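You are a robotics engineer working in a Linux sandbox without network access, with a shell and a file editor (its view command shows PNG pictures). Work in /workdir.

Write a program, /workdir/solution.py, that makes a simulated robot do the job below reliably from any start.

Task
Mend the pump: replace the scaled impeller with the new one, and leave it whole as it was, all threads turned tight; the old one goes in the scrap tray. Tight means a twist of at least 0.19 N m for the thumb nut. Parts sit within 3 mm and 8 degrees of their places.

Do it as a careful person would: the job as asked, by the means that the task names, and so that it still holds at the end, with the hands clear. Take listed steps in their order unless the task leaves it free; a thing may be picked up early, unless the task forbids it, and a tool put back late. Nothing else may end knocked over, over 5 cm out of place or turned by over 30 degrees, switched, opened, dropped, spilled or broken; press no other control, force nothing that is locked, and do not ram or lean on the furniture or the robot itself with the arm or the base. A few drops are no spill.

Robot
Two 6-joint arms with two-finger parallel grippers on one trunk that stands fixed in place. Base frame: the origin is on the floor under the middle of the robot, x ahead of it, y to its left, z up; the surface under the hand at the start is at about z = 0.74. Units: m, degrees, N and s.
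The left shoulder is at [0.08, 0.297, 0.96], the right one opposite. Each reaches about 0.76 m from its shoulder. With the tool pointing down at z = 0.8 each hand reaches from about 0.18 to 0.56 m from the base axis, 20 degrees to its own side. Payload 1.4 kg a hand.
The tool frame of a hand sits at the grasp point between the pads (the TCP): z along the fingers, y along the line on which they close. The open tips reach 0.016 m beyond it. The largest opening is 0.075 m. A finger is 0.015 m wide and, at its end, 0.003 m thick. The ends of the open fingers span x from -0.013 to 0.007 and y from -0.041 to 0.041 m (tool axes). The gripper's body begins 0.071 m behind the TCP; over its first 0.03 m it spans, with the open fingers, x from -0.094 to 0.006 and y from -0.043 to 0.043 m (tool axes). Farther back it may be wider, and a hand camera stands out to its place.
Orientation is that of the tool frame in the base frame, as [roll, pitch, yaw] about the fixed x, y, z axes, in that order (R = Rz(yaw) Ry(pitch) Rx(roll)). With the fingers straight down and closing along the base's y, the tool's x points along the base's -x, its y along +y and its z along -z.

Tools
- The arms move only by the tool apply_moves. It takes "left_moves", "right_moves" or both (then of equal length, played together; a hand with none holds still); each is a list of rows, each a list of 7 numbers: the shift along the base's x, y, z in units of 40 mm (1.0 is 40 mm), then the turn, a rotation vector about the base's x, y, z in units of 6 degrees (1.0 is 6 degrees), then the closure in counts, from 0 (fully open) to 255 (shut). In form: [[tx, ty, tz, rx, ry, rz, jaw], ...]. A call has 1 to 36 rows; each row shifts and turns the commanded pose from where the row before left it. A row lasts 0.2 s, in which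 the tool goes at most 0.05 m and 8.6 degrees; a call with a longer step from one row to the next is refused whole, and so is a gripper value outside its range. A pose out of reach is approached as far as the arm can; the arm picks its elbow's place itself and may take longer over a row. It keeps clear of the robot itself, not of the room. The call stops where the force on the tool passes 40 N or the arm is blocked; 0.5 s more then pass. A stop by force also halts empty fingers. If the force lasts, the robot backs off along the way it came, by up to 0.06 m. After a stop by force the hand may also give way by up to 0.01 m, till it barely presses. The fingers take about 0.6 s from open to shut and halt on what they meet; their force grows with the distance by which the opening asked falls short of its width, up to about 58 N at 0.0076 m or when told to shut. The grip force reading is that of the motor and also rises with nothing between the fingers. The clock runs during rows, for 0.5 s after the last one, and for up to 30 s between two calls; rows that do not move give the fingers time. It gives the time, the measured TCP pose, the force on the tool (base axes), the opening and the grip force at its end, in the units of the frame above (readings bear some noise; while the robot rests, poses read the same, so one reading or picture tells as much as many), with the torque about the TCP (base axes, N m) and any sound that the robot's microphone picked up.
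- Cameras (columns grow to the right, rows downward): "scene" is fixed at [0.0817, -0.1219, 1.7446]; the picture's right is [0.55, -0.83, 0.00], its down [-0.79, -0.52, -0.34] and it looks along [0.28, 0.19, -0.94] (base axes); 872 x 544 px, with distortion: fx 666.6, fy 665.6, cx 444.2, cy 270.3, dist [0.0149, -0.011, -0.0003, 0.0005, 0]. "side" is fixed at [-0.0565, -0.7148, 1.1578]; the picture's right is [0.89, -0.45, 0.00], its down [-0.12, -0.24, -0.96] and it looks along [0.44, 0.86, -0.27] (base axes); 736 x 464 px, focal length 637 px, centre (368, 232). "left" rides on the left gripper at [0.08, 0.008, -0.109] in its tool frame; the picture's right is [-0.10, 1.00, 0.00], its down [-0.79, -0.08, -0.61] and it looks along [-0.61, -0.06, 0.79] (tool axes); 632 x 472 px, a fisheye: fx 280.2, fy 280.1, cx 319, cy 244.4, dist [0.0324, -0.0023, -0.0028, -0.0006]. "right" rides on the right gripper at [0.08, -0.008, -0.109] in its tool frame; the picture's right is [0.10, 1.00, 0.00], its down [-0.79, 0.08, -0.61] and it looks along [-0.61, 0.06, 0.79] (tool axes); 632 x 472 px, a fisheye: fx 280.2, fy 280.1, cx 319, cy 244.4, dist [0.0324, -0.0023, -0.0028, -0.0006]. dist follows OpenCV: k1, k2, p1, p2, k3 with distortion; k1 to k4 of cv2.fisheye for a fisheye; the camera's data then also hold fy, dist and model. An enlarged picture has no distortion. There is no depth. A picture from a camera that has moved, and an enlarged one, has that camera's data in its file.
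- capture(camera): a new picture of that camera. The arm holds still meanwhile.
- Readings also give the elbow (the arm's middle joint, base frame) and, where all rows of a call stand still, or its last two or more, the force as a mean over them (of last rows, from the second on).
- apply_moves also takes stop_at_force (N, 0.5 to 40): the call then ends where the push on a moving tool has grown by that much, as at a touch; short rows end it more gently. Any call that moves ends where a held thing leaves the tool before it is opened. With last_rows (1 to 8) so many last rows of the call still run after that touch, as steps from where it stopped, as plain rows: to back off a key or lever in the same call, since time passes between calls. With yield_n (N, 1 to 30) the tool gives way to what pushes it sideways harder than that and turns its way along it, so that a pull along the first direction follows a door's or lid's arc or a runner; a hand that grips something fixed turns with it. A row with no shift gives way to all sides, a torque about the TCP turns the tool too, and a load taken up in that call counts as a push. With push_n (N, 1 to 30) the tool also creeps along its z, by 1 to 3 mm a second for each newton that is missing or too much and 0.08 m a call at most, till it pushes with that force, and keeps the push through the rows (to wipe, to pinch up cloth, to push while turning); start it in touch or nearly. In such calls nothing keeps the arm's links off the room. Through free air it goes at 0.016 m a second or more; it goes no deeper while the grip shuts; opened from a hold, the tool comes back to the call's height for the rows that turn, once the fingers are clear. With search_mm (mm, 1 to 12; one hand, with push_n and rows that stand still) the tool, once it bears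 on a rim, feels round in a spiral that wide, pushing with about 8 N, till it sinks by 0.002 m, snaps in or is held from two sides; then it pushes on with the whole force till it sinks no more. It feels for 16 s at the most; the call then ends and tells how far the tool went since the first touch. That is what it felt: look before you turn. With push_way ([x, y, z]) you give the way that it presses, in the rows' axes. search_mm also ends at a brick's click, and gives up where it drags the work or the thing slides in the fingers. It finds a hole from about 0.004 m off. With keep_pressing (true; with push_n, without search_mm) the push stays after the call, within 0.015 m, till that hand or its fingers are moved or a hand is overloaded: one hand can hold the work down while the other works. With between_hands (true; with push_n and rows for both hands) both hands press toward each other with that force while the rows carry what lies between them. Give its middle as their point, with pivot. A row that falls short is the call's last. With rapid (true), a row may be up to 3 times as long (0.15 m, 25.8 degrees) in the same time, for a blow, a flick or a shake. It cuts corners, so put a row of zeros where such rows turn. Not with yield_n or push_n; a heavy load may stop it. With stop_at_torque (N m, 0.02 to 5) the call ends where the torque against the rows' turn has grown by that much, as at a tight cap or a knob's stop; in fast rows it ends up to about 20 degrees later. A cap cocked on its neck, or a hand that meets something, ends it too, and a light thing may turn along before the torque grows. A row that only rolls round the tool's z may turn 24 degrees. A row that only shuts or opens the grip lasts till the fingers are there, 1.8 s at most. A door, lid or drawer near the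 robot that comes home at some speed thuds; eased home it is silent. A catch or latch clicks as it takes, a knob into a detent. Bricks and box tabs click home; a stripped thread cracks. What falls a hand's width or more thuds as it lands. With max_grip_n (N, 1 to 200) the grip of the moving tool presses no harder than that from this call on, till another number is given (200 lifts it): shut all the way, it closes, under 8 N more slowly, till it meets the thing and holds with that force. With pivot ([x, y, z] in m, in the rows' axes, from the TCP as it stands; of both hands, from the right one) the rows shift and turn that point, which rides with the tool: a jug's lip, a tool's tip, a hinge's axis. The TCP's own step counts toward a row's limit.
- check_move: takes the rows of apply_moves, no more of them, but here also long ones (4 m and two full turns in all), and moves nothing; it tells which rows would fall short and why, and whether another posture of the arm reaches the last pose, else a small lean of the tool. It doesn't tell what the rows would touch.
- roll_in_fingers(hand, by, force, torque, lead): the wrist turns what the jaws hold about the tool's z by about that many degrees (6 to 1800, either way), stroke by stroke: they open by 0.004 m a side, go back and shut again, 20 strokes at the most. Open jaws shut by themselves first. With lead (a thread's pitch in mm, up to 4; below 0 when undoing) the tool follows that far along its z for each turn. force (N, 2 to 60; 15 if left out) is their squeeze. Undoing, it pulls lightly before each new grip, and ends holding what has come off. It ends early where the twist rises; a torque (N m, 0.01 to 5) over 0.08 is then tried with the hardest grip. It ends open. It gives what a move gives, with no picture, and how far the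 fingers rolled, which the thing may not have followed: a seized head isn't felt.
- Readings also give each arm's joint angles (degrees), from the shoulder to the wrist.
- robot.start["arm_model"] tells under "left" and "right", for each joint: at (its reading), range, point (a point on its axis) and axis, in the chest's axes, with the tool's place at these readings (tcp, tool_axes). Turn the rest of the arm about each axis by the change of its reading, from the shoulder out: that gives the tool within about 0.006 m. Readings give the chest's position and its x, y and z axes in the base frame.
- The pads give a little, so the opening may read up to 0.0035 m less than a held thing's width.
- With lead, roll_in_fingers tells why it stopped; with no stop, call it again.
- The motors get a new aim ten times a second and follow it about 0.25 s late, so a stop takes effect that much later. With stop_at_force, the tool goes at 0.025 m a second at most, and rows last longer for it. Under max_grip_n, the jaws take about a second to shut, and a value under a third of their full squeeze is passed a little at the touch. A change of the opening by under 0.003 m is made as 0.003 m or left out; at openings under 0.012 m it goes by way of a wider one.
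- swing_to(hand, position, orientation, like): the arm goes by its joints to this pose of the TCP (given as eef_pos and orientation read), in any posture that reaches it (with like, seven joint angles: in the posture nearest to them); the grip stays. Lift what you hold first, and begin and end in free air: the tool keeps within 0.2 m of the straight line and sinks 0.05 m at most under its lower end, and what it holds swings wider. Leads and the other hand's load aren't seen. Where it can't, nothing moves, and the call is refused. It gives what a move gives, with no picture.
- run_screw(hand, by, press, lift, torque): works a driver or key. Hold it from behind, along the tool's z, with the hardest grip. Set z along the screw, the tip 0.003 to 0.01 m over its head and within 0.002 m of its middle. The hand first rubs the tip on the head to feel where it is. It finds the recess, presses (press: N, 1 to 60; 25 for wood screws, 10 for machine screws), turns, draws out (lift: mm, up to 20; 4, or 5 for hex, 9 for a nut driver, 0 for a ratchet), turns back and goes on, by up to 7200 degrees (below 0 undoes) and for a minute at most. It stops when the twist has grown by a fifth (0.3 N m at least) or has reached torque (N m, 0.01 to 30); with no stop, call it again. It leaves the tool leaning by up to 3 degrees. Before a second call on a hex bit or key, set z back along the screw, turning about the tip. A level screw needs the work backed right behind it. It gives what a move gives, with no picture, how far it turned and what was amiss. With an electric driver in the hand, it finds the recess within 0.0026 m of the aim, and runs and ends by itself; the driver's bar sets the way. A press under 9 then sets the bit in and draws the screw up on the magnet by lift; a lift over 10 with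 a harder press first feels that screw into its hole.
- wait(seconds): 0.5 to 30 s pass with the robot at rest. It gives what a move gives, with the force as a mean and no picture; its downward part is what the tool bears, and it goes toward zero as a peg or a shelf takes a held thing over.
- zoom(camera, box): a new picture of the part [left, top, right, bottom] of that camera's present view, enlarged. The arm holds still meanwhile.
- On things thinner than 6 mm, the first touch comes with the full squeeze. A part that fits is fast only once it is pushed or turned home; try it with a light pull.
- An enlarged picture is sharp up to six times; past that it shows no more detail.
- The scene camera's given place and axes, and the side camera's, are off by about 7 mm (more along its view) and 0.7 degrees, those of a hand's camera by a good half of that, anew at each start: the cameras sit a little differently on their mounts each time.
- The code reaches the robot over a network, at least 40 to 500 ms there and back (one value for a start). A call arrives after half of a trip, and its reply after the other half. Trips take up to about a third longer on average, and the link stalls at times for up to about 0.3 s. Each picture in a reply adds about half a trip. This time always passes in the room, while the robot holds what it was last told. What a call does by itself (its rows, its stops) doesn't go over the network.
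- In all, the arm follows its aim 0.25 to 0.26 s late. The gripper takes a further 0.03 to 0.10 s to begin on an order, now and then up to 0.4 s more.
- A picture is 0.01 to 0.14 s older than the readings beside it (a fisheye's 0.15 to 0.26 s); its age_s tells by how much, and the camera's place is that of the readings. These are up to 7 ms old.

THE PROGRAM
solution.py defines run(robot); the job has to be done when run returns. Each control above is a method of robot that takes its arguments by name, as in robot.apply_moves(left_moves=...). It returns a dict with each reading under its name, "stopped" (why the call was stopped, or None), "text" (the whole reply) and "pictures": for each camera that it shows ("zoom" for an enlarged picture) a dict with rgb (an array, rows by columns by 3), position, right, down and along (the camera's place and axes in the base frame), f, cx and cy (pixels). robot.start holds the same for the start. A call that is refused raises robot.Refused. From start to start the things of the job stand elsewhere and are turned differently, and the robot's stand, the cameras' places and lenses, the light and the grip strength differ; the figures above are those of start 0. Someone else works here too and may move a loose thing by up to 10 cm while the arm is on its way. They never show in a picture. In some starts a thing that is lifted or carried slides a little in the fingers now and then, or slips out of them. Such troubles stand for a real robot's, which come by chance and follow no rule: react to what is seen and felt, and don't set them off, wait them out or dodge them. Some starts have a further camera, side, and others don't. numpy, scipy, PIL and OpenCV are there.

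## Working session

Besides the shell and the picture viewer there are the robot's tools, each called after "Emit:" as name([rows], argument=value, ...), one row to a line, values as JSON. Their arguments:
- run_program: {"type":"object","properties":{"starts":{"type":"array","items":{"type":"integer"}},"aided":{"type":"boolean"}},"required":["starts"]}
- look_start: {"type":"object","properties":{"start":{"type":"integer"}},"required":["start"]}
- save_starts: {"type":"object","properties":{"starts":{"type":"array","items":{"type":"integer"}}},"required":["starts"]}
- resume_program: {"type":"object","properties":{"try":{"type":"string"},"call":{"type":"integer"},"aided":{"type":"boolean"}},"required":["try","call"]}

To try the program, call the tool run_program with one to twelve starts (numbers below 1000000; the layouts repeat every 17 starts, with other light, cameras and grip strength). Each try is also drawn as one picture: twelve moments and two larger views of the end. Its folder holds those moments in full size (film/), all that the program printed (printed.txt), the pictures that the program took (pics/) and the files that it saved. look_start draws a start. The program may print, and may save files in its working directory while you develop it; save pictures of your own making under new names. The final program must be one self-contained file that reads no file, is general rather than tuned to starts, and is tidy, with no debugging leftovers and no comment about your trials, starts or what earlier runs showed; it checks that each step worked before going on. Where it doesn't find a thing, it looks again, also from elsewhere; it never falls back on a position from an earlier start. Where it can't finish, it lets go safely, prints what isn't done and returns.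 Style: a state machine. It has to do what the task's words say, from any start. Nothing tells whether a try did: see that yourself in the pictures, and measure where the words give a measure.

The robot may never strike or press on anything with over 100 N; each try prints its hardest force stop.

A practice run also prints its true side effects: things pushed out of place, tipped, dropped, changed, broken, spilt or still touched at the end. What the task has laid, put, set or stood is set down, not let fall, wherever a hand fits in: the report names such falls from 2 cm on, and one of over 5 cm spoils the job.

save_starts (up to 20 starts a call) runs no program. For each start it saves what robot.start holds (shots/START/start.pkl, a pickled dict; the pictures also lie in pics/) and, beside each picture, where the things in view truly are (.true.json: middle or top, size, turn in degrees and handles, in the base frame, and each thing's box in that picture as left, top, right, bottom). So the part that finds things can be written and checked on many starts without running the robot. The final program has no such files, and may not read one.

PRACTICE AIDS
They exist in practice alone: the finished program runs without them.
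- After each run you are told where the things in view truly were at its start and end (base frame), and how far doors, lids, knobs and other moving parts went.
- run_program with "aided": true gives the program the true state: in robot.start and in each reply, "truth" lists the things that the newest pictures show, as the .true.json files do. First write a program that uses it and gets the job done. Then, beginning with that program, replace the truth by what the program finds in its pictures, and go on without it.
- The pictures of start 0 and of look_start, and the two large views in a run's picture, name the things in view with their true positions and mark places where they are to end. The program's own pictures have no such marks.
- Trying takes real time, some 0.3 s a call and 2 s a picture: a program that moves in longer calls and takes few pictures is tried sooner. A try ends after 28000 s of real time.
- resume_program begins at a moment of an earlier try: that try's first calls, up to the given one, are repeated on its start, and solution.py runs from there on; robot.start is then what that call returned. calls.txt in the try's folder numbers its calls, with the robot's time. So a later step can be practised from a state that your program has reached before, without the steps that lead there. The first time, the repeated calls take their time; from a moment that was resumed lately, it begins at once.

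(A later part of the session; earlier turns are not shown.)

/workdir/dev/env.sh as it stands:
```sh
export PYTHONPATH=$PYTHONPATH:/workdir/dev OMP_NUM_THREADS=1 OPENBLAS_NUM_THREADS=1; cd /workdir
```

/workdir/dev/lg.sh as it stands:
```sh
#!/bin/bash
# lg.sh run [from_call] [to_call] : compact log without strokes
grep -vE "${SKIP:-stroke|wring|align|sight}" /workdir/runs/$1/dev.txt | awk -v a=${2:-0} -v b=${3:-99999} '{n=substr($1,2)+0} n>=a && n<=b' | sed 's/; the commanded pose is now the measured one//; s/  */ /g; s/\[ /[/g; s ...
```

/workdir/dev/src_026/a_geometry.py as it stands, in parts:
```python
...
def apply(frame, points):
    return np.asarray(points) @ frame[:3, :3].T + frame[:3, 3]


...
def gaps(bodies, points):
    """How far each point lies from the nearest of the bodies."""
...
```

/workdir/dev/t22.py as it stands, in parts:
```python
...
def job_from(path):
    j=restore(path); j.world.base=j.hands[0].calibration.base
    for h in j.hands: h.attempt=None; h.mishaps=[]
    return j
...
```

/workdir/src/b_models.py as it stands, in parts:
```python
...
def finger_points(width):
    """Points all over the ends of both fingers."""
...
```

```bash
cd /workdir; cat src/f_world.py; cat src/b_models.py
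```

```text
# ---------------------------------------------------------------- what is known of the bench

BENCH_HEIGHT = 0.74
FITS, SURE = 0.7, 0.82      # the share of a model's edges that a picture must show
NUT_ON_THREAD = 122.2 * MM  # the highest that a nut sits on its stud
THREAD_PITCH = 1.0 * MM


class Grip:
    """A place on a part's axis where the fingers take it, given in millimetres."""

    def __init__(self, height, width, depth, opening, turn_by=0.0, penalty=0.0):
        self.height, self.width, self.depth, self.opening = np.array([height, width, depth, opening]) * MM
        self.turn_by, self.penalty = turn_by, penalty

    def tool(self, frame, yaw, pitch):
        return hand_pose(apply(frame, Z * self.height), yaw, pitch) @ pose(Z * self.depth)

    def tools(self, frame, floor):
        """The tool poses that take a part which lies so. The fingers close level and across its axis."""
        if abs(frame[2, 2]) > np.cos(10 * DEG):
            yaws = heading(frame) + self.turn_by + np.arange(0, 360, 90 if self.turn_by else 15) * DEG
        else:
            yaws = np.arctan2(frame[1, 2], frame[0, 2]) + np.array([0, np.pi])
        fingers, tools = finger_points(self.opening), []
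        for pitch in (np.arange(5, 46, 5) if lean(frame) < 10 * DEG else np.arange(-40, 56, 5)) * DEG:
            lift = max(0, floor + 1.5 * MM - apply(self.tool(frame, 0, pitch), fingers)[:, 2].min())
            tools += [shifted(self.tool(frame, yaw, pitch), Z * lift) for yaw in yaws if lift < 5.5 * MM]
        return tools


class Shape:
    """A kind of part. It looks the same after a turn by period; a round one has period 0.

    releases tells, by degrees of tilt, what it costs to let go of the part on a level surface:
    little where it falls upright, more where it comes to rest a quarter turn or two from that.
    """

    def __init__(self, solids, period, balance=0.0, grips=(), releases=None, fits=FITS):
        self.solids, self.period, self.grips, self.releases, self.fits = solids, period, grips, releases, fits
        self.corners = np.vstack([solid.corners for solid in solids])
        self.radius, self.height = norm(self.corners[:, :2]).max(), self.corners[:, 2].max()
        self.balance = Z * balance * MM
        self.rests = resting_poses(solids, self.balance, period)[:13] if grips else [np.eye(4)]

    def turns(self, rest, tolerance):
        """A resting pose in so many yaws that the outline is never off by more than tolerance."""
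        return turns_of(rest, self.period if abs(rest[2, 2]) > 0.99 else 2 * np.pi, 2 * tolerance / self.radius)

    def bottom(self, frame):
        return apply(frame, self.corners)[:, 2].min()

    def touchdowns(self, hold):
        """The frames in which a part that is held so can be set on the origin, and their costs."""
        level = turn(Z * np.arctan2(hold[1, 0], hold[1, 1]))
        tilts = 5 * (np.round(pitch_of(pose(axes=level) @ inverse(hold)) / (5 * DEG)) - np.arange(-8, 11))
        frames = [pose(axes=turn(Y * tilt * DEG) @ level) for tilt in tilts]
        frames = [shifted(frame, -np.r_[apply(frame, self.balance)[:2], self.bottom(frame)]) for frame in frames]
        return np.array(frames), np.interp(np.abs(wrap(tilts, 360)), *zip(*self.releases.items()))


NUT = Shape(nut(), 0, 9.3, [Grip(10.3, 25.9, 4.8, 38)],
            {0: 0, 10: 4, 15: 10, 25: 70, 70: 70, 80: 28, 90: 25, 100: 28, 110: 70, 160: 70, 180: 55})
HOUSING = Shape(housing(), 2 * np.pi, 25,
                [Grip(50, 30, 9, 44), Grip(55, 30, 7, 40, penalty=3), Grip(16, 59.1, 6, 73, penalty=5)],
                {0: 0, 15: 5, 30: 10, 45: 22, 60: 70, 80: 27, 90: 25, 100: 28, 120: 70, 180: 55})
IMPELLER_GRIPS = [Grip(20, 17, 3.5, 30, 45 * DEG), Grip(2, 43.1, 5, 57, penalty=3)]
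IMPELLER_RELEASES = {0: 0, 10: 3, 45: 6, 55: 12, 65: 70, 90: 33, 127: 27, 145: 40, 180: 55}
OLD_IMPELLER = Shape(impeller("brown"), 90 * DEG, 8, IMPELLER_GRIPS, IMPELLER_RELEASES)
NEW_IMPELLER = Shape(impeller("white"), 90 * DEG, 8, IMPELLER_GRIPS, IMPELLER_RELEASES)


class Goals:
    """Frames to which a part may be brought, with a penalty for each. A loose part may also be tilted there."""

    def __init__(self, frames, penalties=0.0, loose=False):
        self.frames, self.loose = np.reshape(frames, (-1, 4, 4)), loose
        self.penalties = np.broadcast_to(penalties, len(self.frames))

    def held_so(self, shape, hold):
        if not self.loose:
            too_flat = np.abs(pitch_of(self.frames @ inverse(hold)) - 22 * DEG) > 27 * DEG
            return self.frames, np.where(too_flat, np.inf, self.penalties)
        frames, costs = shape.touchdowns(hold)
        return (self.frames[:, None] @ frames).reshape(-1, 4, 4), np.add.outer(self.penalties, costs).ravel()


class Part:
    """A thing that can move. Its frame is None while its whereabouts are not known.

    It meets its stud or shaft with its underside at the height entry, and is at home on seat.
    """

    def __init__(self, name, shape, seat=None, entry=0.0, parking=(0, 0), fitted=False):
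        self.name, self.shape, self.solids = name, shape, shape.solids
        self.seat = None if seat is None else pose(np.multiply(seat, MM))
        self.entry, self.parking = entry * MM, np.r_[parking, 0] * MM
        self.frame = self.seat if fitted else None
        self.last_seen = self.frame
        self.holder = None

    @property
    def middle(self):
        return apply(self.frame, Z * self.shape.height / 2)

    @property
    def floor(self):
        return self.shape.bottom(self.frame)

    def is_on(self, frame):
        """Whether the part would be on its stud or shaft if it lay so."""
        offset = difference(frame, self.seat)
        return (norm(offset[:2]) < 7 * MM and -5 * MM < offset[2] and frame[2, 3] < self.entry - 1.6 * MM
                and lean(frame) < 10 * DEG and (not self.shape.period or abs(self.yaw_miss(frame)) < 10 * DEG))

    def yaw_miss(self, frame):
        return wrap(heading(frame), self.shape.period)

    @property
    def mounted(self):
        return self.frame is not None and self.seat is not None and not self.holder and self.is_on(self.frame)

    @property
    def seated(self):
        return self.mounted and self.frame[2, 3] < self.seat[2, 3] + 1.5 * MM


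class BenchMap:
    """Where the bench is bare, and how high the things on it that are not known may be."""

    STEP, HALF = 5 * MM, np.array([0.40, 0.60])

    def __init__(self, view, bodies):
        places = grid((0, 0, 0), self.HALF, self.STEP)
        self.corner = places[0]
        size = tuple(self.cells(places[-1]) + 1)
        pixels = view.project(places)
        wood = (sample(view.share("wood") + view.share("brown"), pixels) > 0.5).reshape(size)
        known = np.isfinite(cast(bodies, view.eye, unit(places - view.eye))[0]).reshape(size)
        bare = wood & ~known & view.contains(pixels).reshape(size)
        known = cv2.dilate(known.astype(np.uint8), np.ones((5, 5), np.uint8)) > 0
        strange = cv2.morphologyEx((~wood & ~known).astype(np.uint8), cv2.MORPH_CLOSE, np.ones((7, 7), np.uint8))
        self.room = cv2.distanceTransform(bare.astype(np.uint8), cv2.DIST_L2, 5) * self.STEP
        self.height = np.minimum(cv2.distanceTransform(strange, cv2.DIST_L2, 5) * self.STEP * 2.5, 0.3)

    def cells(self, points):
        return np.round((points - self.corner)[..., :2] / self.STEP).astype(int)

    def look_up(self, layer, points):
        return layer[tuple(np.clip(self.cells(points), 0, np.array(layer.shape) - 1).T)]

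    def block(self, points):
        """Notes that these points are not bare."""
        places = grid((0, 0, 0), self.HALF, self.STEP)
        self.room = np.minimum(self.room, cKDTree(points).query(places)[0].reshape(self.room.shape))


class World:
    """The pump's parts, the tray and the bench, in the pump's frame."""

    def __init__(self):
        self.nuts = [Part("thumb nut", NUT, (0, STUD_Y * side, DECK + POST), STUD_TOP, (-120, 115 * side), True)
                     for side in (1, -1)]
        self.housing = Part("housing", HOUSING, (0, 0, DECK), STUD_TOP, (-180, 0), True)
        self.old = Part("scaled impeller", OLD_IMPELLER, (0, 0, SEAT), SHAFT_TOP, (-130, 50), True)
        self.new = Part("new impeller", NEW_IMPELLER, (0, 0, SEAT), SHAFT_TOP, (-130, -50))
        self.tray = Part("scrap tray", Shape(TRAY, 90 * DEG, fits=0.55))
        self.parts = [self.tray, self.housing, *self.nuts, self.old, self.new]
        self.bench = self.base = None

    def bodies(self, without=()):
        return [(STAND, np.eye(4)), (ROBOT_STAND, self.base)] + self.loose_bodies(without)

    def loose_bodies(self, without=()):
        return [(part.solids, part.frame) for part in self.parts
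                if part.frame is not None and not part.holder and part not in without]

    def landmark(self):
        """The solids that stand fast, and the bodies that may hide them."""
        if self.housing.seated:
            return COVERED_STAND, self.loose_bodies([self.housing])
        return STAND, self.loose_bodies()

    def surface(self, places, part):
        """The places, raised onto the highest thing that stands there."""
        above = 100 * Z
        rays = unit(places * (1, 1, 0) - above)
        depth = cast([(STAND[:3], np.eye(4))] + self.loose_bodies([part]), above, rays)[0]
        return np.c_[places[:, :2], np.maximum(above[2] + depth * rays[:, 2], 0)]

    def hides_another(self, part, points, eye):
        """Whether a part at each of these points would cover a small part, for which it might be mistaken."""
        small = [*self.nuts, self.old, self.new]
        others = self.loose_bodies([part, self.tray, self.housing] if part in small else self.parts)
        return np.isfinite(cast(others, eye, unit(points - eye))[0])

    def spots(self, part, count=14):
        """Bare places on the bench that are far enough from everything, the handiest first."""
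        places = grid(part.parking, (0.15, 0.30), 15 * MM)
        room = self.bench.look_up(self.bench.room, places) - part.shape.radius
        distance = np.minimum(*(gaps(self.bodies([part]), places + Z * z) for z in (2 * MM, 20 * MM)))
        crowding = np.maximum(0, 20 * MM - room) + np.maximum(0, 50 * MM + part.shape.radius - distance)
        cost = norm(places - part.parking) + 8 * crowding
        order = [k for k in np.argsort(cost) if room[k] > 5 * MM and distance[k] > part.shape.radius + 15 * MM]
        return [frame[:3, 3] for frame in apart([pose(places[k]) for k in order[:400]], 40 * MM)[:count]]

    @property
    def scrapped(self):
        if self.old.frame is None or self.tray.frame is None or self.old.holder:
            return False
        inside = apply(inverse(self.tray.frame), self.old.middle)
        return np.abs(inside[:2]).max() < 36 * MM and inside[2] < 30 * MM


def identify(view, part, centre, radius, world, hidden_by=(), rests=None):
    """The best fit of a part that lies about centre, in any of its first so many resting poses."""
    others = world.bodies([part]) + list(hidden_by)
    step = max(2 * MM, radius / 16)
    places = world.surface(grid(centre, radius, step), part)
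    tilt = 4 * DEG if part.shape.grips else 0.5 * DEG
    spread = np.r_[4 * MM, 4 * MM, 2 * MM, tilt, tilt, 10 * DEG]
    best = Fit(None)
    if part.seat is not None and norm((centre - part.seat[:3, 3])[:2]) < radius + 10 * MM:
        best = max((refine(view, part, guess, spread / 3, others) for guess in heights_on_seat(part)), key=MERIT)
    for rank, rest in enumerate(part.shape.rests[:rests]):
        if best.score > (SURE if rank >= 4 else 0.92):
            break
        poses = part.shape.turns(rest, step + 0.08 * part.shape.radius)
        guesses = search(view, part.solids, poses, places - rest[:3, 3] * (1, 1, 0), step, others)[:3]
        fits = [refine(view, part, guess, spread, others) for guess in guesses]
        best = max([best] + [fit for fit in fits if not world.hides_another(
            part, apply(fit.frame, [part.shape.balance]), view.eye)[0]], key=MERIT)
    return best


def heights_on_seat(part):
    return [shifted(part.seat, Z * rise) for rise in np.arange(0, part.entry - part.seat[2, 3], 3 * MM)[:5]]


def refine(view, part, guess, spread, others):
    """Fits a part near a guess. A fit that rests on few edges counts for less."""
    pivot = apply(guess, Z * part.shape.height / 2)
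    fit = locate(view, part.solids, guess, spread, others, pivot)
    if part.shape.period == 90 * DEG and fit.score > 0.35:
        turned = best_turn(view, part.solids, fit.frame, others, part.shape.period)
        fit = max(fit, locate(view, part.solids, turned, spread, others, pivot, close=True), key=MERIT)
    in_full = model_edges(view, part.solids, fit.frame, (), 1).trust.sum()
    share = min(1, fit.points / max(0.45 * in_full, 15))
    fit.score, fit.merit = fit.score * share, fit.merit * share
    return fit

# ---------------------------------------------------------------- the pump and its parts
# All places are in the pump's frame: its origin is on the bench under the shaft, z is up,
# the outlet points along -x. A part's origin is the middle of its underside.

STUD_Y = 54.0
STUD_TOP = 126.0
DECK = 80.0
POST = 36.1
SEAT = 87.0
SHAFT_TOP = 104.0
TRAY_FLOOR = 4.0

STAND = [
    slab((0, 0), (54.8, 84.8), (0, 11.9), "wood", 0.3, spacing=5),
    slab((-47.9, 0), (4.5, 24.9), (11.9, 12.1), "brass"),
    slab((0, 0), (35.9, 70.0), (74.8, 79.7), "black", corner=16),
    slab((0, 0), (30, 66), (12, 75), "", 0),
    slab((0, 0), (37, 33), (20, 66), "", 0),
    *[rod((43.9 * a, 73.9 * b, 11.9), 0.3, 4, "white", count=12) for a in (-1, 1) for b in (-1, 1)],
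    *[rod((0, STUD_Y * side, DECK), 45.3, 2.87, "steel", count=24) for side in (-1, 1)],
    rod((0, 0, 81.4), 2.8, 24.9, "red", count=60),
    rod((0, 0, DECK), 7, 22.5, "black", 0),
    slab((0, 0), (3.5, 3.5), (SEAT, 102.5), "steel", spacing=1.5),
    slab((0, 0), (2.5, 2.5), (103.9, SHAFT_TOP), "steel", spacing=1.5),
]
TRAY = [
    slab((0, 0), (48.4, 48.4), (0.7, TRAY_FLOOR), "red", 0, corner=9.5),
    slab((0, 0), (48.8, 48.8), (0.9, 1.0), "red", corner=9.5, spacing=4, kind=Rim),
    slab((0, 0), (50, 50), (25.1, 25.2), "red", corner=9.5, spacing=4, kind=Rim),
    *[slab((48 * side, 0), (0.6, 41), (0.9, 24.6), "red", 0) for side in (-1, 1)],
    *[slab((0, 48 * side), (41, 0.6), (0.9, 24.6), "red", 0) for side in (-1, 1)],
]


def housing(z=0.0):
    return [
        rod((0, 0, z), 36.0, 29.55, "white", count=60),
        rod((0, 0, z + 36.0), 26.0, 15.0, "white"),
        rod((0, 0, z + 62.0), 0.1, 11.35, ""),
        rod((-57, 0, z + 20.0), 37, 10.55, "white", axis=0),
        rod((-57.1, 0, z + 20.0), 0.1, 7.3, "", axis=0, count=20),
        slab((0, 0), (1.9, 50), (z, z + 33.5), "white", 0.3),
        *[rod((0, STUD_Y * side, z), POST, 9.0, "white") for side in (-1, 1)],
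        *[rod((0, STUD_Y * side, z + POST), 0.1, 3.42, "", 2.0, count=16) for side in (-1, 1)],
    ]


def nut(y=0.0, z=0.0):
    return [
        rod((0, y, z - 0.1), 0.1, 3.38, "", 1.5, count=20),
        rod((0, y, z), 4.4, 6.9, "brass", 0.7),
        rod((0, y, z + 5.0), 9.4, 12.95, "brass", 0.6, count=48, chamfered=True),
        rod((0, y, z + 14.4), 0.9, 12.15, "brass", count=60),
        rod((0, y, z + 15.3), 0.1, 3.38, "", 1.5, count=20),
    ]


def impeller(colour):
    return [
        slab((0, 0), (3.6, 3.6), (-0.2, -0.1), "", spacing=1.5),
        rod((0, 0, 0), 1.9, 21.55, colour, count=60),
        rod((0, 0, 1.9), 20.8, 8.53, colour),
        rod((0, 0, 24.1), 0.1, 7.1, colour, 0.5),
        slab((0, 0), (21.2, 1.1), (1.9, 13.2), colour, spacing=1.5),
        slab((0, 0), (1.1, 21.2), (1.9, 13.2), colour, spacing=1.5),
    ]


COVERED_STAND = STAND + housing(DECK)
WHOLE_PUMP = COVERED_STAND + nut(STUD_Y, DECK + POST) + nut(-STUD_Y, DECK + POST)


# ---------------------------------------------------------------- the robot
# Its stand is given in the base frame, its gripper in tool axes.

ROBOT_STAND = [slab((10, 0), (160, 430), (700, 852), "black", 0),
               *[rod((60, 300 * side, 852), 150, 50, "black", 0) for side in (-1, 1)]]

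TIP = np.array([0.3, 0, 16]) * MM
WIDEST = 75 * MM
FINGER_SECTIONS = [
    # z, far x, inner y, outer y at the near edge
    (15.6, -5.9, 0.0, 2.8), (-5, -23.1, 0.25, 6.5), (-22, -39.4, 1.55, 12.0), (-58, -85.0, 2.5, 24.0)]
FINGER_EDGES = [
    # the two ends, the number of points, and whether the edge shows from inside or outside
    ((-5.67, 0, 16), (-23.11, 0.23, -5), 14, "inner"),
    ((-23.11, 0.23, -5), (-39.43, 1.55, -22), 10, "inner"),
    ((-4.17, 0, 16), (4.5, 0, 16), 6, "inner"),
    ((6.3, 3.27, 13), (6.3, 6.99, -8), 16, "outer"),
    ((6.3, 11.19, -20), (6.3, 20.4, -42), 14, "outer"),
    ((6.3, 0.2, 15.21), (6.3, 1.2, 15.21), 5, "end"),
]
GRIPPER_BODY = [slab((-44, 0), (50, 52), (-101, -60), "black", 0)]
BODY_POINTS = np.vstack([
    grid((-44, 0, -71), (50, 50), 12.5), grid((-44, 0, -120), (50, 50), 25), grid((-44, 0, -190), (50, 50), 25),
    grid((82, 0, -104), (16, 24), 8), grid((90, 0, -130), (16, 24), 8)]) * MM
BODY_CORNERS = BODY_POINTS[ConvexHull(BODY_POINTS).vertices]


def finger_solids(side):
    rings = [[(x, side * y, z) for x in (6.3, far) for y in (inner, outer)]
             for z, far, inner, outer in FINGER_SECTIONS]
    return [Solid(np.array(a + b) * MM, "finger", 0) for a, b in zip(rings, rings[1:])]


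FINGERS = {side: finger_solids(side) for side in (-1, 1)}


def gripper(tool, width):
    """The gripper as (solids, pose) pairs."""
    return [(GRIPPER_BODY, tool)] + [
        (FINGERS[side], tool @ pose(Y * side * width / 2)) for side in (-1, 1)]


def finger_points(width):
    """Points all over the ends of both fingers."""
    sections, heights = np.array(FINGER_SECTIONS[::-1]), np.arange(16.0, -59, -4)
    far, inner, outer = (np.interp(heights, sections[:, 0], sections[:, k]) for k in (1, 2, 3))
    finger = np.vstack([np.c_[6.3 + share * (far - 6.3), y, heights]
                        for share in np.linspace(0, 1, 4) for y in (inner, outer)]) * MM + Y * width / 2
    return np.vstack([finger, finger * (1, -1, 1)])


def finger_outline(width, eye):
    """Points and directions of the finger edges that stand out against the background."""
    points, directions = [], []
    for side in (-1, 1):
        aside = width / 2 - side * eye[1]
        for start, end, count, kind in FINGER_EDGES:
            if (kind == "inner" and aside < 8 * MM) or (kind == "outer" and aside > 40 * MM):
                continue
            line = np.linspace(start, end, 2 * count + 1)[1::2] * MM + Y * width / 2
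            points.append(line * (1, side, 1))
            directions.append(np.tile(unit(np.subtract(end, start) * (1, side, 1)), (count, 1)))
    return np.vstack(points), np.vstack(directions)
```

```bash
cd /workdir; cat src/e_arm.py; cat dev/t22.py; cat dev/trace_job.py
```

```text
# ---------------------------------------------------------------- the arms

JOINTS = [0, 1, 3, 4, 5, 6]
FINGERS_DOWN = np.diag([-1.0, 1.0, -1.0])
LINK_MASSES = np.array([1.4, 1.0, 0.45, 0.4, 0.7])
FRICTION = np.array([0.40, 0.70, 0.35, 0.25, 0.50, 0.50]) * DEG    # how far a joint trails its order
STIFFNESS = np.array([80.0, 80.0, 80.0, 10.0, 10.0, 10.0])         # N m per radian
PLAY = 0.15 * DEG                                                  # backlash of the first joint
STRAIGHT_ELBOW = 14 * DEG
BENT_ARM = np.array([45, 75, 55, 90]) * DEG

# What the readings get wrong: the base's pose, the joints' zeros, their sag per N m,
# the tool's pose, and the true size of the first joint's backlash.
ERROR_MEAN = np.r_[np.zeros(12), np.array([0, 0.02, 0.05, 0.25, 0.35, 0]) * DEG, np.zeros(7)]
ERROR_SPREAD = np.r_[
    np.array([15, 15, 4]) * MM, np.array([0.5, 0.5, 1.0]) * DEG,
    np.array([0.6, 0.8, 0.8, 3.0, 1.5, 3.0]) * DEG,
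    np.array([0.01, 0.03, 0.08, 0.15, 0.2, 0.01]) * DEG,
    np.full(3, 0.5 * MM), np.full(3, 0.25 * DEG), 0.05 * DEG]
ERROR_LEFT_OVER = np.r_[np.full(3, 0.4 * MM), np.full(3, 0.1 * DEG)]


def hand_pose(tip, yaw, pitch):
    """The tool's pose with its fingertips at tip, leaning back by pitch and facing along yaw."""
    axes = turn(Z * yaw) @ turn(-Y * pitch) @ FINGERS_DOWN
    return pose(tip - axes @ TIP, axes)


def tip_of(tool):
    return tool[..., :3, :3] @ TIP + tool[..., :3, 3]


def facing(tool):
    return np.arctan2(-tool[..., 0, 1], tool[..., 1, 1])


def pitch_of(tool):
    return np.arctan2(-tool[..., 2, 0], -tool[..., 2, 2])


def between(start, end, step=25 * MM, angle=6.5 * DEG):
    """Evenly spaced tool poses that take the fingertips straight from start to end."""
    change = difference(end @ pose(TIP), start @ pose(TIP))
    count = int(max(1, np.ceil(norm(change[:3]) / step), np.ceil(norm(change[3:]) / angle)))
    return [nudged(start @ pose(TIP), change * k / count) @ pose(-TIP) for k in range(1, count + 1)]


def read_pose(reply, hand):
    axes = Rotation.from_euler("xyz", reply[f"{hand}_orientation"], degrees=True).as_matrix()
    return pose(reply[f"{hand}_eef_pos"], axes)


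def solve(forward, target, angles):
    """Joint angles near the given ones for which forward gives the target, or None."""
    for _ in range(30):
        tool, jacobian = forward(angles)
        miss = difference(target, tool)
        if np.abs(miss).max() < 2e-5:
            return angles
        step = np.linalg.solve(jacobian.T @ jacobian + 1e-6 * np.eye(6), jacobian.T @ miss)
        angles = angles + step * min(1, 0.4 / np.abs(step).max())
    return None


class Chain:
    """An arm's geometry as the robot states it, in the base frame."""

    def __init__(self, start, hand):
        model = start["arm_model"][hand]
        chest = pose(start["chest position"], np.transpose(start["chest axes"]))
        self.zero = np.radians(model["at"])[JOINTS]
        self.limits = np.radians(model["range"])[JOINTS]
        self.limits[2, 0] = STRAIGHT_ELBOW
        self.points = apply(chest, model["point"])[JOINTS]
        self.axes = unit(np.array(model["axis"])[JOINTS]) @ chest[:3, :3].T
        self.tool = chest @ pose(model["tcp"], Rotation.from_matrix(np.transpose(model["tool_axes"])).as_matrix())

    def joints(self, angles):
        """The tool's pose, and a point on each joint's axis and that axis."""
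        axes, origin = np.eye(3), np.zeros(3)
        points, directions = np.empty((6, 3)), np.empty((6, 3))
        for k in range(6):
            points[k], directions[k] = axes @ self.points[k] + origin, axes @ self.axes[k]
            axes = axes @ turn(self.axes[k] * (angles[k] - self.zero[k]))
            origin = points[k] - axes @ self.points[k]
        return pose(origin, axes) @ self.tool, points, directions

    def forward(self, angles):
        tool, points, directions = self.joints(angles)
        return tool, np.vstack([np.cross(directions, tool[:3, 3] - points).T, directions.T])

    def weight_torques(self, angles):
        tool, points, directions = self.joints(angles)
        centres = np.array([points[1:3].mean(axis=0), points[2:4].mean(axis=0), points[3], points[4],
                            apply(tool, (-0.045, 0, -0.11))])
        carried = np.triu(np.ones((6, 5)), -1) * LINK_MASSES
        levers = carried @ centres - carried.sum(axis=1)[:, None] * points
        return (directions * np.cross(levers, -9.81 * Z)).sum(axis=1)

    def room(self, angles):
        """How far the nearest joint is from its end."""
        return min((angles - self.limits[:, 0]).min(), (self.limits[:, 1] - angles).min())


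class Calibration:
    """Where the tool truly is in the pump's frame, learnt from the hand camera's sightings."""

    def __init__(self, chain):
        self.chain, self.base = chain, np.eye(4)
        self.errors, self.covariance = ERROR_MEAN.copy(), np.diag(ERROR_SPREAD ** 2)
        self.sightings = []
        self.latest = None

    def model(self, angles, slack=0.0):
        """The tool's pose, its Jacobian, and its slopes with respect to the errors."""
        errors, torques = self.errors, self.chain.weight_torques(angles)
        true = angles + errors[6:12] + errors[12:18] * torques + np.eye(6)[0] * errors[24] * slack
        tool, jacobian = self.chain.forward(true)
        base = nudged(np.eye(4), errors[:6]) @ self.base
        tool = base @ tool @ nudged(np.eye(4), errors[18:24])
        jacobian = np.kron(np.eye(2), base[:3, :3]) @ jacobian
        by_base = np.eye(6)
        by_base[:3, 3:] = np.cross(np.eye(3), tool[:3, 3]).T
        slopes = np.hstack([by_base, jacobian, jacobian * torques,
                            np.kron(np.eye(2), tool[:3, :3]), jacobian[:, :1] * slack])
        return tool, jacobian, slopes

    def forward(self, angles, slack=0.0):
        """The model, corrected near the latest sighting by what that one left unexplained."""
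        tool, jacobian, _ = self.model(angles, slack)
        if self.latest is not None:
            seen_at, left_over = self.latest
            tool = nudged(tool, left_over * np.exp(-0.5 * (norm(angles - seen_at) / (15 * DEG)) ** 2))
        return tool, jacobian

    def doubt(self, angles):
        """The covariance of the tool's pose, and the tool's motion when the first link takes up its backlash."""
        _, jacobian, slopes = self.model(angles)
        play = jacobian[:, 0] * PLAY
        return slopes @ self.covariance @ slopes.T + np.diag((2 * ERROR_LEFT_OVER) ** 2) + np.outer(play, play), play

    def learn(self, angles, slack, tool, information):
        play = self.doubt(angles)[1] / 2
        noise = np.linalg.inv(information + np.eye(6)) + np.diag(ERROR_LEFT_OVER ** 2) + np.outer(play, play)
        fresh = [s for s in self.sightings if norm(s[0] - angles) > 2 * DEG]
        self.sightings = fresh[-39:] + [(angles, slack, tool, np.linalg.inv(noise))]
        for _ in range(3):
            normal = np.diag(1 / ERROR_SPREAD ** 2)
            pull = normal @ (ERROR_MEAN - self.errors)
            for seen_at, seen_slack, seen, weight in self.sightings:
                expected, _, slopes = self.model(seen_at, seen_slack)
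                miss = difference(seen, expected)
                weight = weight / (1 + miss @ weight @ miss / 60) if len(self.sightings) > 3 else weight
                normal, pull = normal + slopes.T @ weight @ slopes, pull + slopes.T @ weight @ miss
            self.errors = self.errors + np.linalg.solve(normal, pull)
        self.covariance = np.linalg.inv(normal)
        trusted = np.linalg.solve(information + np.diag(1 / (2 * ERROR_LEFT_OVER) ** 2), information)
        self.latest = angles, trusted @ difference(tool, self.model(angles, slack)[0])


class Trouble(Exception):
    """A step did not go as planned."""


class Arm:
    """Moves one arm in the pump's frame, allowing for its friction and its false readings."""

    def __init__(self, robot, name):
        start = robot.start
        self.robot, self.name = robot, name
        self.chain = Chain(start, name)
        self.calibration = Calibration(self.chain)
        self.link = np.radians(start[f"{name}_joint angles"][0])
        self.read(start)
        self.rest()
        self.bias, self.jaw = np.zeros(6), 0.0

    def read(self, reply):
        """Takes the joint angles from a reply, made finer by the pose that it gives."""
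        self.reply, self.width = reply, reply[f"{self.name}_width"]
        coarse = np.radians(reply[f"{self.name}_joint angles"])[JOINTS]
        tool, jacobian = self.chain.forward(coarse)
        weighted = jacobian.T / np.repeat([0.06 * MM, 0.04 * DEG], 3) ** 2
        self.motors = coarse + np.linalg.solve(weighted @ jacobian + np.eye(6) / (0.04 * DEG) ** 2,
                                               weighted @ difference(read_pose(reply, self.name), tool))
        self.put_link(self.link)

    def put_link(self, angle):
        """Notes where the first link stands within its joint's backlash."""
        self.link = np.clip(angle, self.motors[0] - PLAY, self.motors[0] + PLAY)
        self.slack = (self.link - self.motors[0]) / PLAY
        self.angles = np.r_[self.link, self.motors[1:]]

    def rest(self):
        """Notes that the robot's order is the pose that it reads, as it is after a stop."""
        self.order = read_pose(self.reply, self.name)
        self.ordered, self.aim, self.way = self.motors.copy(), self.angles.copy(), np.zeros(6)

    @property
    def tool(self):
        return self.calibration.forward(self.angles, self.slack)[0]

    @property
    def twist(self):
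        return self.reply[f"{self.name}_wrist_torque"][2]

    @property
    def shoulder(self):
        return apply(self.calibration.base, self.chain.points[0])

    def bearing(self, point):
        """The direction from the shoulder to a point."""
        return np.arctan2(*(point - self.shoulder).T[1::-1])

    def reach(self, tool, near=None):
        """Joint angles for a tool pose, or None if it is out of reach."""
        if near is None:
            bearing = self.bearing(tip_of(tool))
            near = np.r_[heading(self.calibration.base) - bearing, BENT_ARM, wrap(facing(tool) - bearing)]
        angles = solve(self.calibration.forward, tool, near)
        return angles if angles is not None and self.chain.room(angles) > 2 * DEG else None

    def route(self, tools, start=None):
        angles, path = self.aim if start is None else start, []
        for tool in tools:
            angles = self.reach(tool, angles)
            if angles is None:
                raise Trouble("a pose is out of reach")
            path.append(angles)
        return path

    def crossing(self, start, end):
        """A path between two postures on which the fingertips go straight."""
        first, last = (tip_of(self.calibration.forward(angles)[0]) for angles in (start, end))
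        count = int(max(norm(last - first) / (40 * MM), np.abs(end - start).max() / (8 * DEG))) + 1
        path = []
        for share in np.arange(1, count + 1) / count:
            angles = start + share * (end - start)
            tool = self.calibration.forward(angles)[0]
            straight = self.reach(shifted(tool, first + share * (last - first) - tip_of(tool)), angles)
            path.append(angles if straight is None else straight)
        return path

    def send(self, orders, jaws=None, **options):
        """Plays joint orders as rows of tool steps. Only a stop that was asked for is no trouble."""
        rows = []
        for angles, jaw in zip(orders, jaws or [self.jaw] * len(orders)):
            end = self.chain.forward(angles)[0]
            step = difference(end, self.order)
            size = max(norm(step[:3]) / 0.048, norm(step[3:]) / (8.4 * DEG))
            count = int(size / (3 if options.get("rapid") else 1)) + 1
            rows += [[*map(float, step / count / np.repeat([0.04, 6 * DEG], 3)), float(jaw)]] * count
            self.order, self.ordered, self.jaw = end, angles, jaw
        for first in range(0, len(rows), 36):
            self.read(self.robot.apply_moves(**{f"{self.name}_moves": rows[first:first + 36]}, **options))
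            if "out of reach" in self.reply["text"]:
                self.rest()
                raise Trouble("the arm fell short of a pose")
            if self.reply["stopped"]:
                self.rest()
                if "stop_at_torque" in options:
                    return
                raise Trouble(self.reply["stopped"])

    def orders_for(self, path):
        """Orders that lead each joint along the path, ahead of it by its friction."""
        orders = []
        for angles in path:
            moves = np.abs(angles - self.aim) > 0.04 * DEG
            self.way = np.where(moves, np.sign(angles - self.aim), self.way)
            self.aim = np.where(moves, angles, self.aim)
            self.link = self.aim[0] if moves[0] else self.link
            orders.append(self.aim + self.bias + self.way * FRICTION)
        return orders

    def follow(self, path, free=True):
        """Passes through postures. In free air, what is left over teaches the joints' bias."""
        start = self.angles
        self.send(self.orders_for(path))
        if free:
            miss = np.clip(self.aim - self.angles, -2 * DEG, 2 * DEG)
            self.bias = self.bias + 0.5 * (np.abs(self.angles - start) > 1 * DEG) * miss

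    def move(self, tool, free=True, step=25 * MM):
        self.follow(self.route(between(self.tool, tool, step)), free)

    def lead_for(self, force, guided=0.0):
        """How far the joints' orders must lead for the fingertips to bear upward with this force.

        guided is the share of the soft arm's sideways swerve that is left to a shaft or stud to hold back.
        """
        tool, jacobian = self.calibration.forward(self.aim)
        slopes = jacobian[:3] + np.cross(jacobian[3:].T, tip_of(tool) - tool[:3, 3]).T
        straight = np.linalg.solve(slopes / STIFFNESS @ slopes.T, Z)
        return slopes.T @ (guided * straight / straight[2] + (1 - guided) * Z) * force / STIFFNESS

    def align(self, point, place, yaw, lever=0.0, within=0.3 * MM):
        """Turns the wrist until lowering the shoulder joint will bring a point of the tool to its place.

        The tool's yaw counts as an error at the given lever. Gives the shoulder joint's share.
        """
        for _ in range(7):
            tool, jacobian = self.calibration.forward(self.angles, self.slack)
            now = apply(tool, point)
            slopes = np.vstack([jacobian[:3] + np.cross(jacobian[3:].T, now - tool[:3, 3]).T, jacobian[5]])
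            yaw_miss = wrap(yaw - facing(tool))
            used = [1, 3, 4, 5] if abs(yaw_miss) * lever > 1.5 * within else [1, 3, 4]
            left = np.zeros(6)
            left[used] = np.linalg.solve(slopes[:len(used), used], np.r_[place - now, yaw_miss][:len(used)])
            misses = np.abs(left) * np.r_[0, 0, 0, norm(slopes[:3, 3:5].T), lever]
            moves, way = misses > within, np.sign(left)
            if norm(misses) < 1.3 * within or not moves.any() or now[2] < place[2] - 2 * MM:
                break
            step = left + way * np.where(way == self.way, 0, 1.3 * FRICTION)
            self.way, self.aim = np.where(moves, way, self.way), np.where(moves, self.angles + left, self.aim)
            self.send([self.ordered + moves * step])
        return left[1]

    def set_jaw(self, width, **options):
        self.send([self.ordered], [jaw_for(width)], **options)


def jaw_for(width):
    return float(np.clip(255 * (1 - width / WIDEST), 0, 255))
"""offline planner test from a checkpoint"""
import trace_job; from trace_job import *
def job_from(path):
    j=restore(path); j.world.base=j.hands[0].calibration.base
    for h in j.hands: h.attempt=None; h.mishaps=[]
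    return j
def plan(j,part,goals):
    t=time.process_time(); F=part.frame
    try: h,g,tool=j.plan_grip(part,goals)
    except Trouble as e: part.frame=F; print('   NONE',round(time.process_time()-t,1)); return None
    hold=inverse(tool)@part.frame; goal,c=h.best_goal(part,g,hold,goals); T=goal@inverse(hold)
    print(f'   {h.name[0]} g{part.shape.grips.index(g)} yaw {dg(facing(tool)):.0f} p {dg(pitch_of(tool)):.0f} c {h.strain(tool,part,g,part.frame):.1f} -> {np.round(mm(goal[:3,3]))} lean {dg(lean(goal)):.0f} yaw {dg(facing(T)):.0f} p {dg(pitch_of(T)):.0f} c {c:.1f} cpu {time.process_time()-t:.1f}')
    return goal
if __name__=='__main__':
    import glob
    j=job_from(glob.glob('/workdir/runs/026_start4/ck/07_*')[0]); w=j.world
    print([(p.name,fr(p.frame)) for p in w.parts])
    rng=np.random.default_rng(0)
    for part in (w.nuts[0],w.new,w.housing):
        keep=part.frame
        for rest in part.shape.rests:
            part.frame=upright(keep[:3,3]*(1,1,0),rng.uniform(0,6.28))@rest; print(part.name,fr(part.frame))
            plan(j,part,(j.goals_on_seat(part),j.relay(part)))
        part.frame=keep
"""Runs the job with logging (dev.txt), overlays (ov/) and checkpoints (ck/STEP_cCALL.pkl)."""
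import lib, io, functools, traceback
from lib import *
class Tap:
    def __init__(s,robot): s.r=robot; s.start=robot.start; s.calls=0; s.log=[]; s.Refused=robot.Refused; s.t=0
    def __getstate__(s): return dict(start=s.start,calls=s.calls,log=[],t=s.t)
    def __setstate__(s,d): s.__dict__.update(d)
    def attach(s,robot): s.r=robot; s.Refused=robot.Refused
    def __getattr__(s,name):
        if name.startswith('_') or name=='r': raise AttributeError(name)
        def call(**kw):
            rep=getattr(s.r,name)(**kw); s.calls+=1; s.t=rep.get('t',s.t)
            s.log.append((s.calls,name,kw,{k:v for k,v in rep.items() if k!='pictures'}))
            if rep.get('truth'): LAST['truth']=rep['truth']
            if rep.get('stopped') or rep.get('heard'): log('   !!',rep.get('stopped'),rep.get('heard'))
            return rep
        return call
CONST={n:getattr(lib,n) for n in ('NUT','HOUSING','OLD_IMPELLER','NEW_IMPELLER','STAND','TRAY','IMPELLER_GRIPS')}
CONST.update({n+'.solids':c.solids for n,c in list(CONST.items()) if isinstance(c,Shape)})
CONST.update({f'{n}.g{k}':g for n,c in list(CONST.items()) if isinstance(c,Shape) for k,g in enumerate(c.grips)})
class P(pickle.Pickler):
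    def persistent_id(s,o): return next((n for n,c in CONST.items() if c is o),None)
class Un(pickle.Unpickler):
    def persistent_load(s,n): return CONST[n]
def restore(path): return Un(open(path,'rb')).load()
LOG=None; TAP=None; LAST={}
def log(*a):
    if LOG: print(f'c{TAP.calls} t{TAP.t:.0f}',*a,file=LOG,flush=True)
def fr(F): return 'None' if F is None else f'{mm(F[:3,3])} lean {dg(lean(F))} yaw {dg(heading(F))}'
def truth(part,F):
    """true place of the thing nearest to F, in the pump frame"""
    L=[x for x in LAST.get('truth',[]) if 'centre' in x and x['name'].split()[-1]==part.name.split()[-1] and (part.name==x['name'] or 'impeller' not in part.name)]
    if not L: return ''
    o=LAST.setdefault('origin',None)
    if o is None:
        c=next((x['centre'] for x in TAP.start.get('truth',[]) if x['name']=='scaled impeller'),None)
        if c is None: return ''
        o=LAST['origin']=np.array([c[0],c[1],.74])
    ref=np.zeros(3) if F is None else F[:3,3]
    x=min(L,key=lambda x:norm(x['centre']-o-ref)); c=x['centre']-o
    return f" TRUE {mm(np.r_[c[:2],x['foot_top_z'][0]-.74])} tilt {x.get('tilt')} yaw {x['yaw']+90}"
def hs(h): return f"tip {mm(tip_of(h.tool))} yaw {dg(facing(h.tool))} p {dg(pitch_of(h.tool))} w {mm(h.width)} F {np.round(h.reply[h.name+'_force'],0)}"
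def after(owner,name,report):
    f=getattr(owner,name)
    @functools.wraps(f)
    def g(*a,**k):
        pre=(a[0].tool if isinstance(a[0],Arm) else None); t0=time.process_time()
        try: r=f(*a,**k)
        except Trouble as e:
            if name in('spot','check_hold','pick','insert'): report(pre,'TROUBLE',*a,**k)
            raise
        LAST['cpu']=time.process_time()-t0; report(pre,r,*a,**k); return r
    setattr(owner,name,g)
def picture(tag):
    best=LAST.pop('best',None)
    if best and LOG:
        v,s,f,o=best
        try: shot(f'ov/{TAP.calls:04d}_{tag}',overlay(v,[(s,f.frame)],o))
        except Exception: pass
        return f'score {f.score:.2f} n {f.points:.0f}'
    return ''
def on_locate(pre,f,view,solids,guess,spread,others=(),*a,**k):
    b=LAST.get('best')
    if b is None or b[0] is not view or f.merit>b[2].merit: LAST['best']=(view,solids,f,others)
def install():
    after(lib,'locate',on_locate)
    after(lib,'locate_fingers',lambda pre,f,*a:log('  fingers',round(f.score,2),mm(f.frame[:3,3])))
    after(Hand,'try_sight',lambda pre,r,h:log('  sight',h.name[0],r,picture('sight'),np.round(difference(h.tool@pose(TIP),pre@pose(TIP))*U,1)))
    after(Hand,'spot',lambda pre,r,h,p:log('  spot',p.name,r or '',picture('spot'),fr(p.frame),truth(p,p.frame)))
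    after(Hand,'check_hold',lambda pre,r,h:log('  hold',r if isinstance(r,str) else '',picture('hold'),fr(h.carried),'rel',mm(apply(h.hold,Z*h.grip.height)),truth(h.part,h.carried)))
    after(Hand,'is_bare',lambda pre,r,h,g:log('  bare',r,mm(g[:2,3])))
    after(Hand,'pick',lambda pre,r,h,p,g,t:log('  pick',h.name[0],p.name,r,hs(h),'plan',mm(tip_of(t))))
    after(Hand,'align',lambda pre,r,h,*a:log('  align',fr(h.carried),truth(h.part,h.carried)))
    after(Hand,'insert',lambda pre,r,h,g:log('  insert',r or '',fr(h.carried),hs(h)))
    after(Hand,'comes_along',lambda pre,r,h:log('  along',r,mm(h.tool[2,3]-pre[2,3])))
    after(Hand,'steer_down',lambda pre,r,h,m:log('  steered',r,fr(h.carried),truth(h.part,h.carried)))
    after(Hand,'press',lambda pre,r,h,g,f:log('  press',fr(h.carried),hs(h)))
    after(Hand,'pull_off',lambda pre,r,h:log('  pulled',fr(h.carried),hs(h)))
    after(Hand,'let_go',lambda pre,r,h:log('  let_go',fr(pre@h.hold),hs(h)))
    after(Hand,'grip_nut',lambda pre,r,h,n,o,**k:log('  stroke' if k.get('rapid') else '  wring',h.name[0],f'z {mm(n.frame[2,3])} tz {h.twist} net {h.net_twist:.2f} drift {mm(h.drift)}',hs(h)))
    after(Job,'plan_grip',lambda pre,r,j,p,g:log('  plan',r[0].name[0],f"grip {p.shape.grips.index(r[1])} yaw {dg(facing(r[2]))} p {dg(pitch_of(r[2]))} cpu {LAST['cpu']:.1f}"))
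    after(Job,'bring',lambda pre,r,j,p,*g:log('  goal',fr(r[1]),f"yaw {dg(facing(r[0].tool))} p {dg(pitch_of(r[0].tool))}"))
    after(Job,'plan_strokes',lambda pre,r,j,n:log('  strokes',r[0].name,dg(np.array(r[1:])),f"cpu {LAST['cpu']:.1f}"))
    after(Job,'find',lambda pre,r,j,p,c,v:log('  find',p.name,c.name,picture('find'),fr(p.frame),truth(p,p.frame),f"cpu {LAST['cpu']:.1f}"))
    after(Job,'find_pump',lambda pre,r,j:log('  pump',picture('pump'),fr(inverse(j.hands[0].calibration.base))))
def run(real,ck=None,until=None):
    global LOG,TAP
    os.makedirs('ov',exist_ok=True); os.makedirs('ck',exist_ok=True); LOG=open('dev.txt','a'); install()
    if ck:
        job=restore(ck); TAP=job.robot; TAP.attach(real); job.world.base=job.hands[0].calibration.base
        for h in job.hands: h.__dict__.setdefault('attempt',None); h.__dict__.setdefault('mishaps',[])
    else: TAP=Tap(real); job=Job(TAP)
    step=Job.step; fail0=sum(job.failures.values())
    class Halt(Exception): pass
    def traced(j):
        P(open(f'ck/{j.steps:02d}_c{TAP.calls}.pkl','wb')).dump(j)
        if until is not None and j.steps>=until or sum(j.failures.values())>=int(os.environ.get('MAXFAIL',7))+fail0: raise Halt
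        log(f'STEP {j.steps}',j.state.name,f'cpu {time.process_time():.0f}'); step(j)
    Job.step=traced
    lib.print=lambda *a:log("PRINT",*a)
    try: job.run(); log('END',job.state.name,f'cpu {time.process_time():.0f}')
    except Halt: pass
    except Exception: log(traceback.format_exc()); raise
    finally: pickle.dump(TAP.log,open('calls.pkl','wb'))
```

```bash
cd /workdir; . dev/env.sh; dev/lg.sh 029_start12 170 215 | cut -c1-220; ls runs/029_start12/ck; dev/lg.sh 029_start24 150 180| cut -c1-220; ls runs/029_start24/ck
```

```text
c171 spot scaled impeller 0.88 n 198 [-0.4 0.4 92.4] lean 0.6 yaw 0.5 TRUE [0. 0. 92.] tilt 1 yaw 0.0
c176 pick l scaled impeller True tip [-2. 0.2 108.7] yaw -44.4 p 24.7 w 15.8 F [-1. 1. 0.] plan [2.9 -2.4 114.1]
c183 pulled [7.6 -6.7 193.4] lean 8.6 yaw 0.8 tip [4.8 -4.5 209.3] yaw -44.5 p 33.2 w 15.8 F [-2. 2. -1.]
c185 hold 0.88 n 156 [29.3 146.1 54.] lean 5.6 yaw 10.4 rel [-1.2 -0. 13.5] TRUE [31. 148. 53.] tilt 6 yaw 11.0
c185 goal [25.4 147.5 0.2] lean 0.2 yaw 11.1 yaw -33.9 p 25.8
c186 spot scrap tray 0.86 n 92 [20.7 145.1 -2.] lean 1.1 yaw 10.8 TRUE [24. 146. 0.] tilt 0 yaw 191.0
c189 let_go [22.6 144. 2.5] lean 0.9 yaw 10.9 tip [20.5 145.1 17.3] yaw -33.2 p 20.7 w 29.7 F [-2. 0. 2.]
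c191 spot scaled impeller 0.90 n 198 [22.9 143.5 5.4] lean 0.2 yaw 11.0 TRUE [24. 143. 4.] tilt 0 yaw 11.0
c191 STEP 9 FIT_NEW cpu 43
c191 plan r grip 0 yaw 10.5 p 15.0 cpu 0.4
c194 spot new impeller 0.94 n 204 [-143. -129. -3.1] lean 0.3 yaw 55.4 TRUE [-144. -128. 0.] tilt 0 yaw -35.0
c199 pick r new impeller True tip [-145.1 -131.5 11.3] yaw 10.4 p 14.6 w 15.8 F [-2. 0. 3.] plan [-142.8 -128.4 15.6]
c199 PRINT FIT_NEW: there is no place to which to bring the new impeller
c199 STEP 10 RECOVER cpu 45
c199 STEP 11 FIT_NEW cpu 45
c199 PRINT FIT_NEW: there is no place to which to bring the new impeller
c199 STEP 12 RECOVER cpu 45
c199 STEP 13 FIT_NEW cpu 45
c199 PRINT FIT_NEW: there is no place to which to bring the new impeller
c199 STEP 14 RECOVER cpu 45
c199 STEP 15 FIT_NEW cpu 45
c199 PRINT FIT_NEW: there is no place to which to bring the new impeller
c199 STEP 16 RECOVER cpu 45
c199 STEP 17 FIT_NEW cpu 45
c199 PRINT FIT_NEW: there is no place to which to bring the new impeller
c199 STEP 18 RECOVER cpu 45
c199 STEP 19 FIT_NEW cpu 45
c199 PRINT FIT_NEW: there is no place to which to bring the new impeller
00_c0.pkl
01_c4.pkl
02_c7.pkl
03_c30.pkl
04_c79.pkl
05_c129.pkl
06_c147.pkl
07_c164.pkl
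08_c168.pkl
09_c191.pkl
10_c199.pkl
11_c199.pkl
12_c199.pkl
13_c199.pkl
14_c199.pkl
15_c199.pkl
16_c199.pkl
17_c199.pkl
18_c199.pkl
19_c199.pkl
20_c199.pkl
c152 pulled [5.3 -3.4 174.7] lean 6.8 yaw -0.1 tip [4.8 -3.1 187.9] yaw -44.8 p 31.3 w 15.8 F [-2. 3. -2.]
c154 hold 0.86 n 153 [30.7 142.8 45.9] lean 0.2 yaw 23.3 rel [-1.4 -0. 8.9] TRUE [32. 141. 46.] tilt 0 yaw 24.0
c154 goal [31.2 142.1 3.8] lean 0.0 yaw 22.7 yaw -21.5 p 24.0
c155 spot scrap tray 0.79 n 95 [31.2 143.8 -2.2] lean 0.6 yaw 7.8 TRUE [31. 142. 0.] tilt 0 yaw 188.0
c158 let_go [33.6 142.6 4.2] lean 0.4 yaw 22.9 tip [35.2 142.2 17.4] yaw -22.0 p 24.6 w 29.9 F [-0. 0. 0.]
c160 spot scaled impeller 0.92 n 198 [35. 142.5 5.6] lean 0.4 yaw 23.1 TRUE [34. 140. 4.] tilt 0 yaw 23.0
c160 STEP 7 FIT_NEW cpu 35
c160 plan r grip 0 yaw 11.3 p 15.0 cpu 0.3
c163 spot new impeller 0.95 n 204 [-66.3 -207.3 0.5] lean 0.4 yaw 56.6 TRUE [-64. -206. 0.] tilt 0 yaw 57.0
c168 pick r new impeller True tip [-69.4 -208.7 15.1] yaw 11.2 p 14.4 w 15.8 F [-2. 0. 2.] plan [-63.4 -206.2 16.6]
c168 PRINT FIT_NEW: there is no place to which to bring the new impeller
c168 STEP 8 RECOVER cpu 37
c168 STEP 9 FIT_NEW cpu 37
c168 PRINT FIT_NEW: there is no place to which to bring the new impeller
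c168 STEP 10 RECOVER cpu 37
c168 STEP 11 FIT_NEW cpu 37
c168 PRINT FIT_NEW: there is no place to which to bring the new impeller
c168 STEP 12 RECOVER cpu 37
c168 STEP 13 FIT_NEW cpu 37
c168 PRINT FIT_NEW: there is no place to which to bring the new impeller
c168 STEP 14 RECOVER cpu 37
c168 STEP 15 FIT_NEW cpu 37
c168 PRINT FIT_NEW: there is no place to which to bring the new impeller
c168 STEP 16 RECOVER cpu 37
c168 STEP 17 FIT_NEW cpu 37
c168 PRINT FIT_NEW: there is no place to which to bring the new impeller
c168 STEP 18 RECOVER cpu 38
c168 STEP 19 FIT_NEW cpu 38
c168 PRINT FIT_NEW: there is no place to which to bring the new impeller
00_c0.pkl
01_c4.pkl
02_c7.pkl
03_c30.pkl
04_c75.pkl
05_c119.pkl
06_c137.pkl
07_c160.pkl
08_c168.pkl
09_c168.pkl
10_c168.pkl
11_c168.pkl
12_c168.pkl
13_c168.pkl
14_c168.pkl
15_c168.pkl
16_c168.pkl
17_c168.pkl
18_c168.pkl
19_c168.pkl
20_c168.pkl
```

```bash
cd /workdir; . dev/env.sh; cat > dev/t24.py <<'E'
from t22 import *
for f in ('/workdir/runs/029_start12/ck/11_c199.pkl','/workdir/runs/029_start24/ck/09_c168.pkl'):
    j=job_from(f); h=j.active; part=h.part; grip=h.grip
    print(h.name,part.name,'rel',mm(apply(h.hold,Z*grip.height)))
    tool=h.tool; frame=h.carried
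    fingers=apply(tool,finger_points(grip.opening)); ns=apply(tool,finger_points(grip.width+3*MM))
    print('shut',mm(gaps([(part.solids,frame)],ns).min()),[mm(gaps([(part.solids,frame)],fingers+Z*r*MM).min()) for r in (0,8,16,28)])
E
python dev/t24.py; dev/lg.sh 029_start15 110 135 | cut -c1-220
```

```text
right new impeller rel [-3.6  0.  11.2]
shut 0.1 [3.5, 6.4, 7.1, 16.6]
right new impeller rel [-4.3  0.  11.6]
shut -0.1 [2.9, 6.5, 7.4, 16.8]
c111 hold 0.99 n 80 [-164.9 -114.1 45.1] lean 0.4 yaw -55.4 rel [1.5 -0.1 9.9] TRUE [-162. -115. 43.] tilt 0 yaw -1.0
c111 goal [-165. -115. 0.1] lean 0.0 yaw -55.3 yaw 60.0 p 19.9
c112 bare True [-165. -115.]
c115 let_go [-166.6 -116.2 1.7] lean 0.2 yaw -55.3 tip [-163. -112.1 4.7] yaw 60.1 p 20.5 w 37.7 F [-1. -2. 7.]
c117 spot nut 1.00 n 93 [-166.4 -116.7 2.] lean 0.4 yaw -55.2 TRUE [-161. -118. 0.] tilt 0 yaw -1.0
c117 STEP 5 LIFT_HOUSING cpu 29
c117 plan r grip 0 yaw 30.0 p 20.0 cpu 1.0
c120 spot housing 0.97 n 366 [0.1 -0.4 79.9] lean 0.1 yaw 0.2 TRUE [-14. 0. 80.] tilt 0 yaw 0.0
c125 pick r housing True tip [1.8 0.7 118.4] yaw 30.4 p 19.7 w 29.1 F [-1. -2. 2.] plan [2.7 1.5 121.5]
c127 along True 16.1
c127 PRINT LIFT_HOUSING: there is no place to which to bring the housing
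c127 STEP 6 RECOVER cpu 31
c128 let_go [-1. 0.2 96.] lean 0.5 yaw 0.3 tip [1.1 0.9 134.2] yaw 30.4 p 19.2 w 43.9 F [-1. 0. 0.]
c131 spot housing 0.95 n 319 [0.7 0.5 79.3] lean 0.2 yaw 0.2 TRUE [-14. 0. 80.] tilt 0 yaw 0.0
c131 STEP 7 LIFT_HOUSING cpu 32
c131 plan r grip 0 yaw 60.2 p 20.0 cpu 1.1
c134 spot housing 0.96 n 326 [-0. 0.2 80.2] lean 0.1 yaw -0.1 TRUE [-14. 0. 80.] tilt 0 yaw 0.0
```

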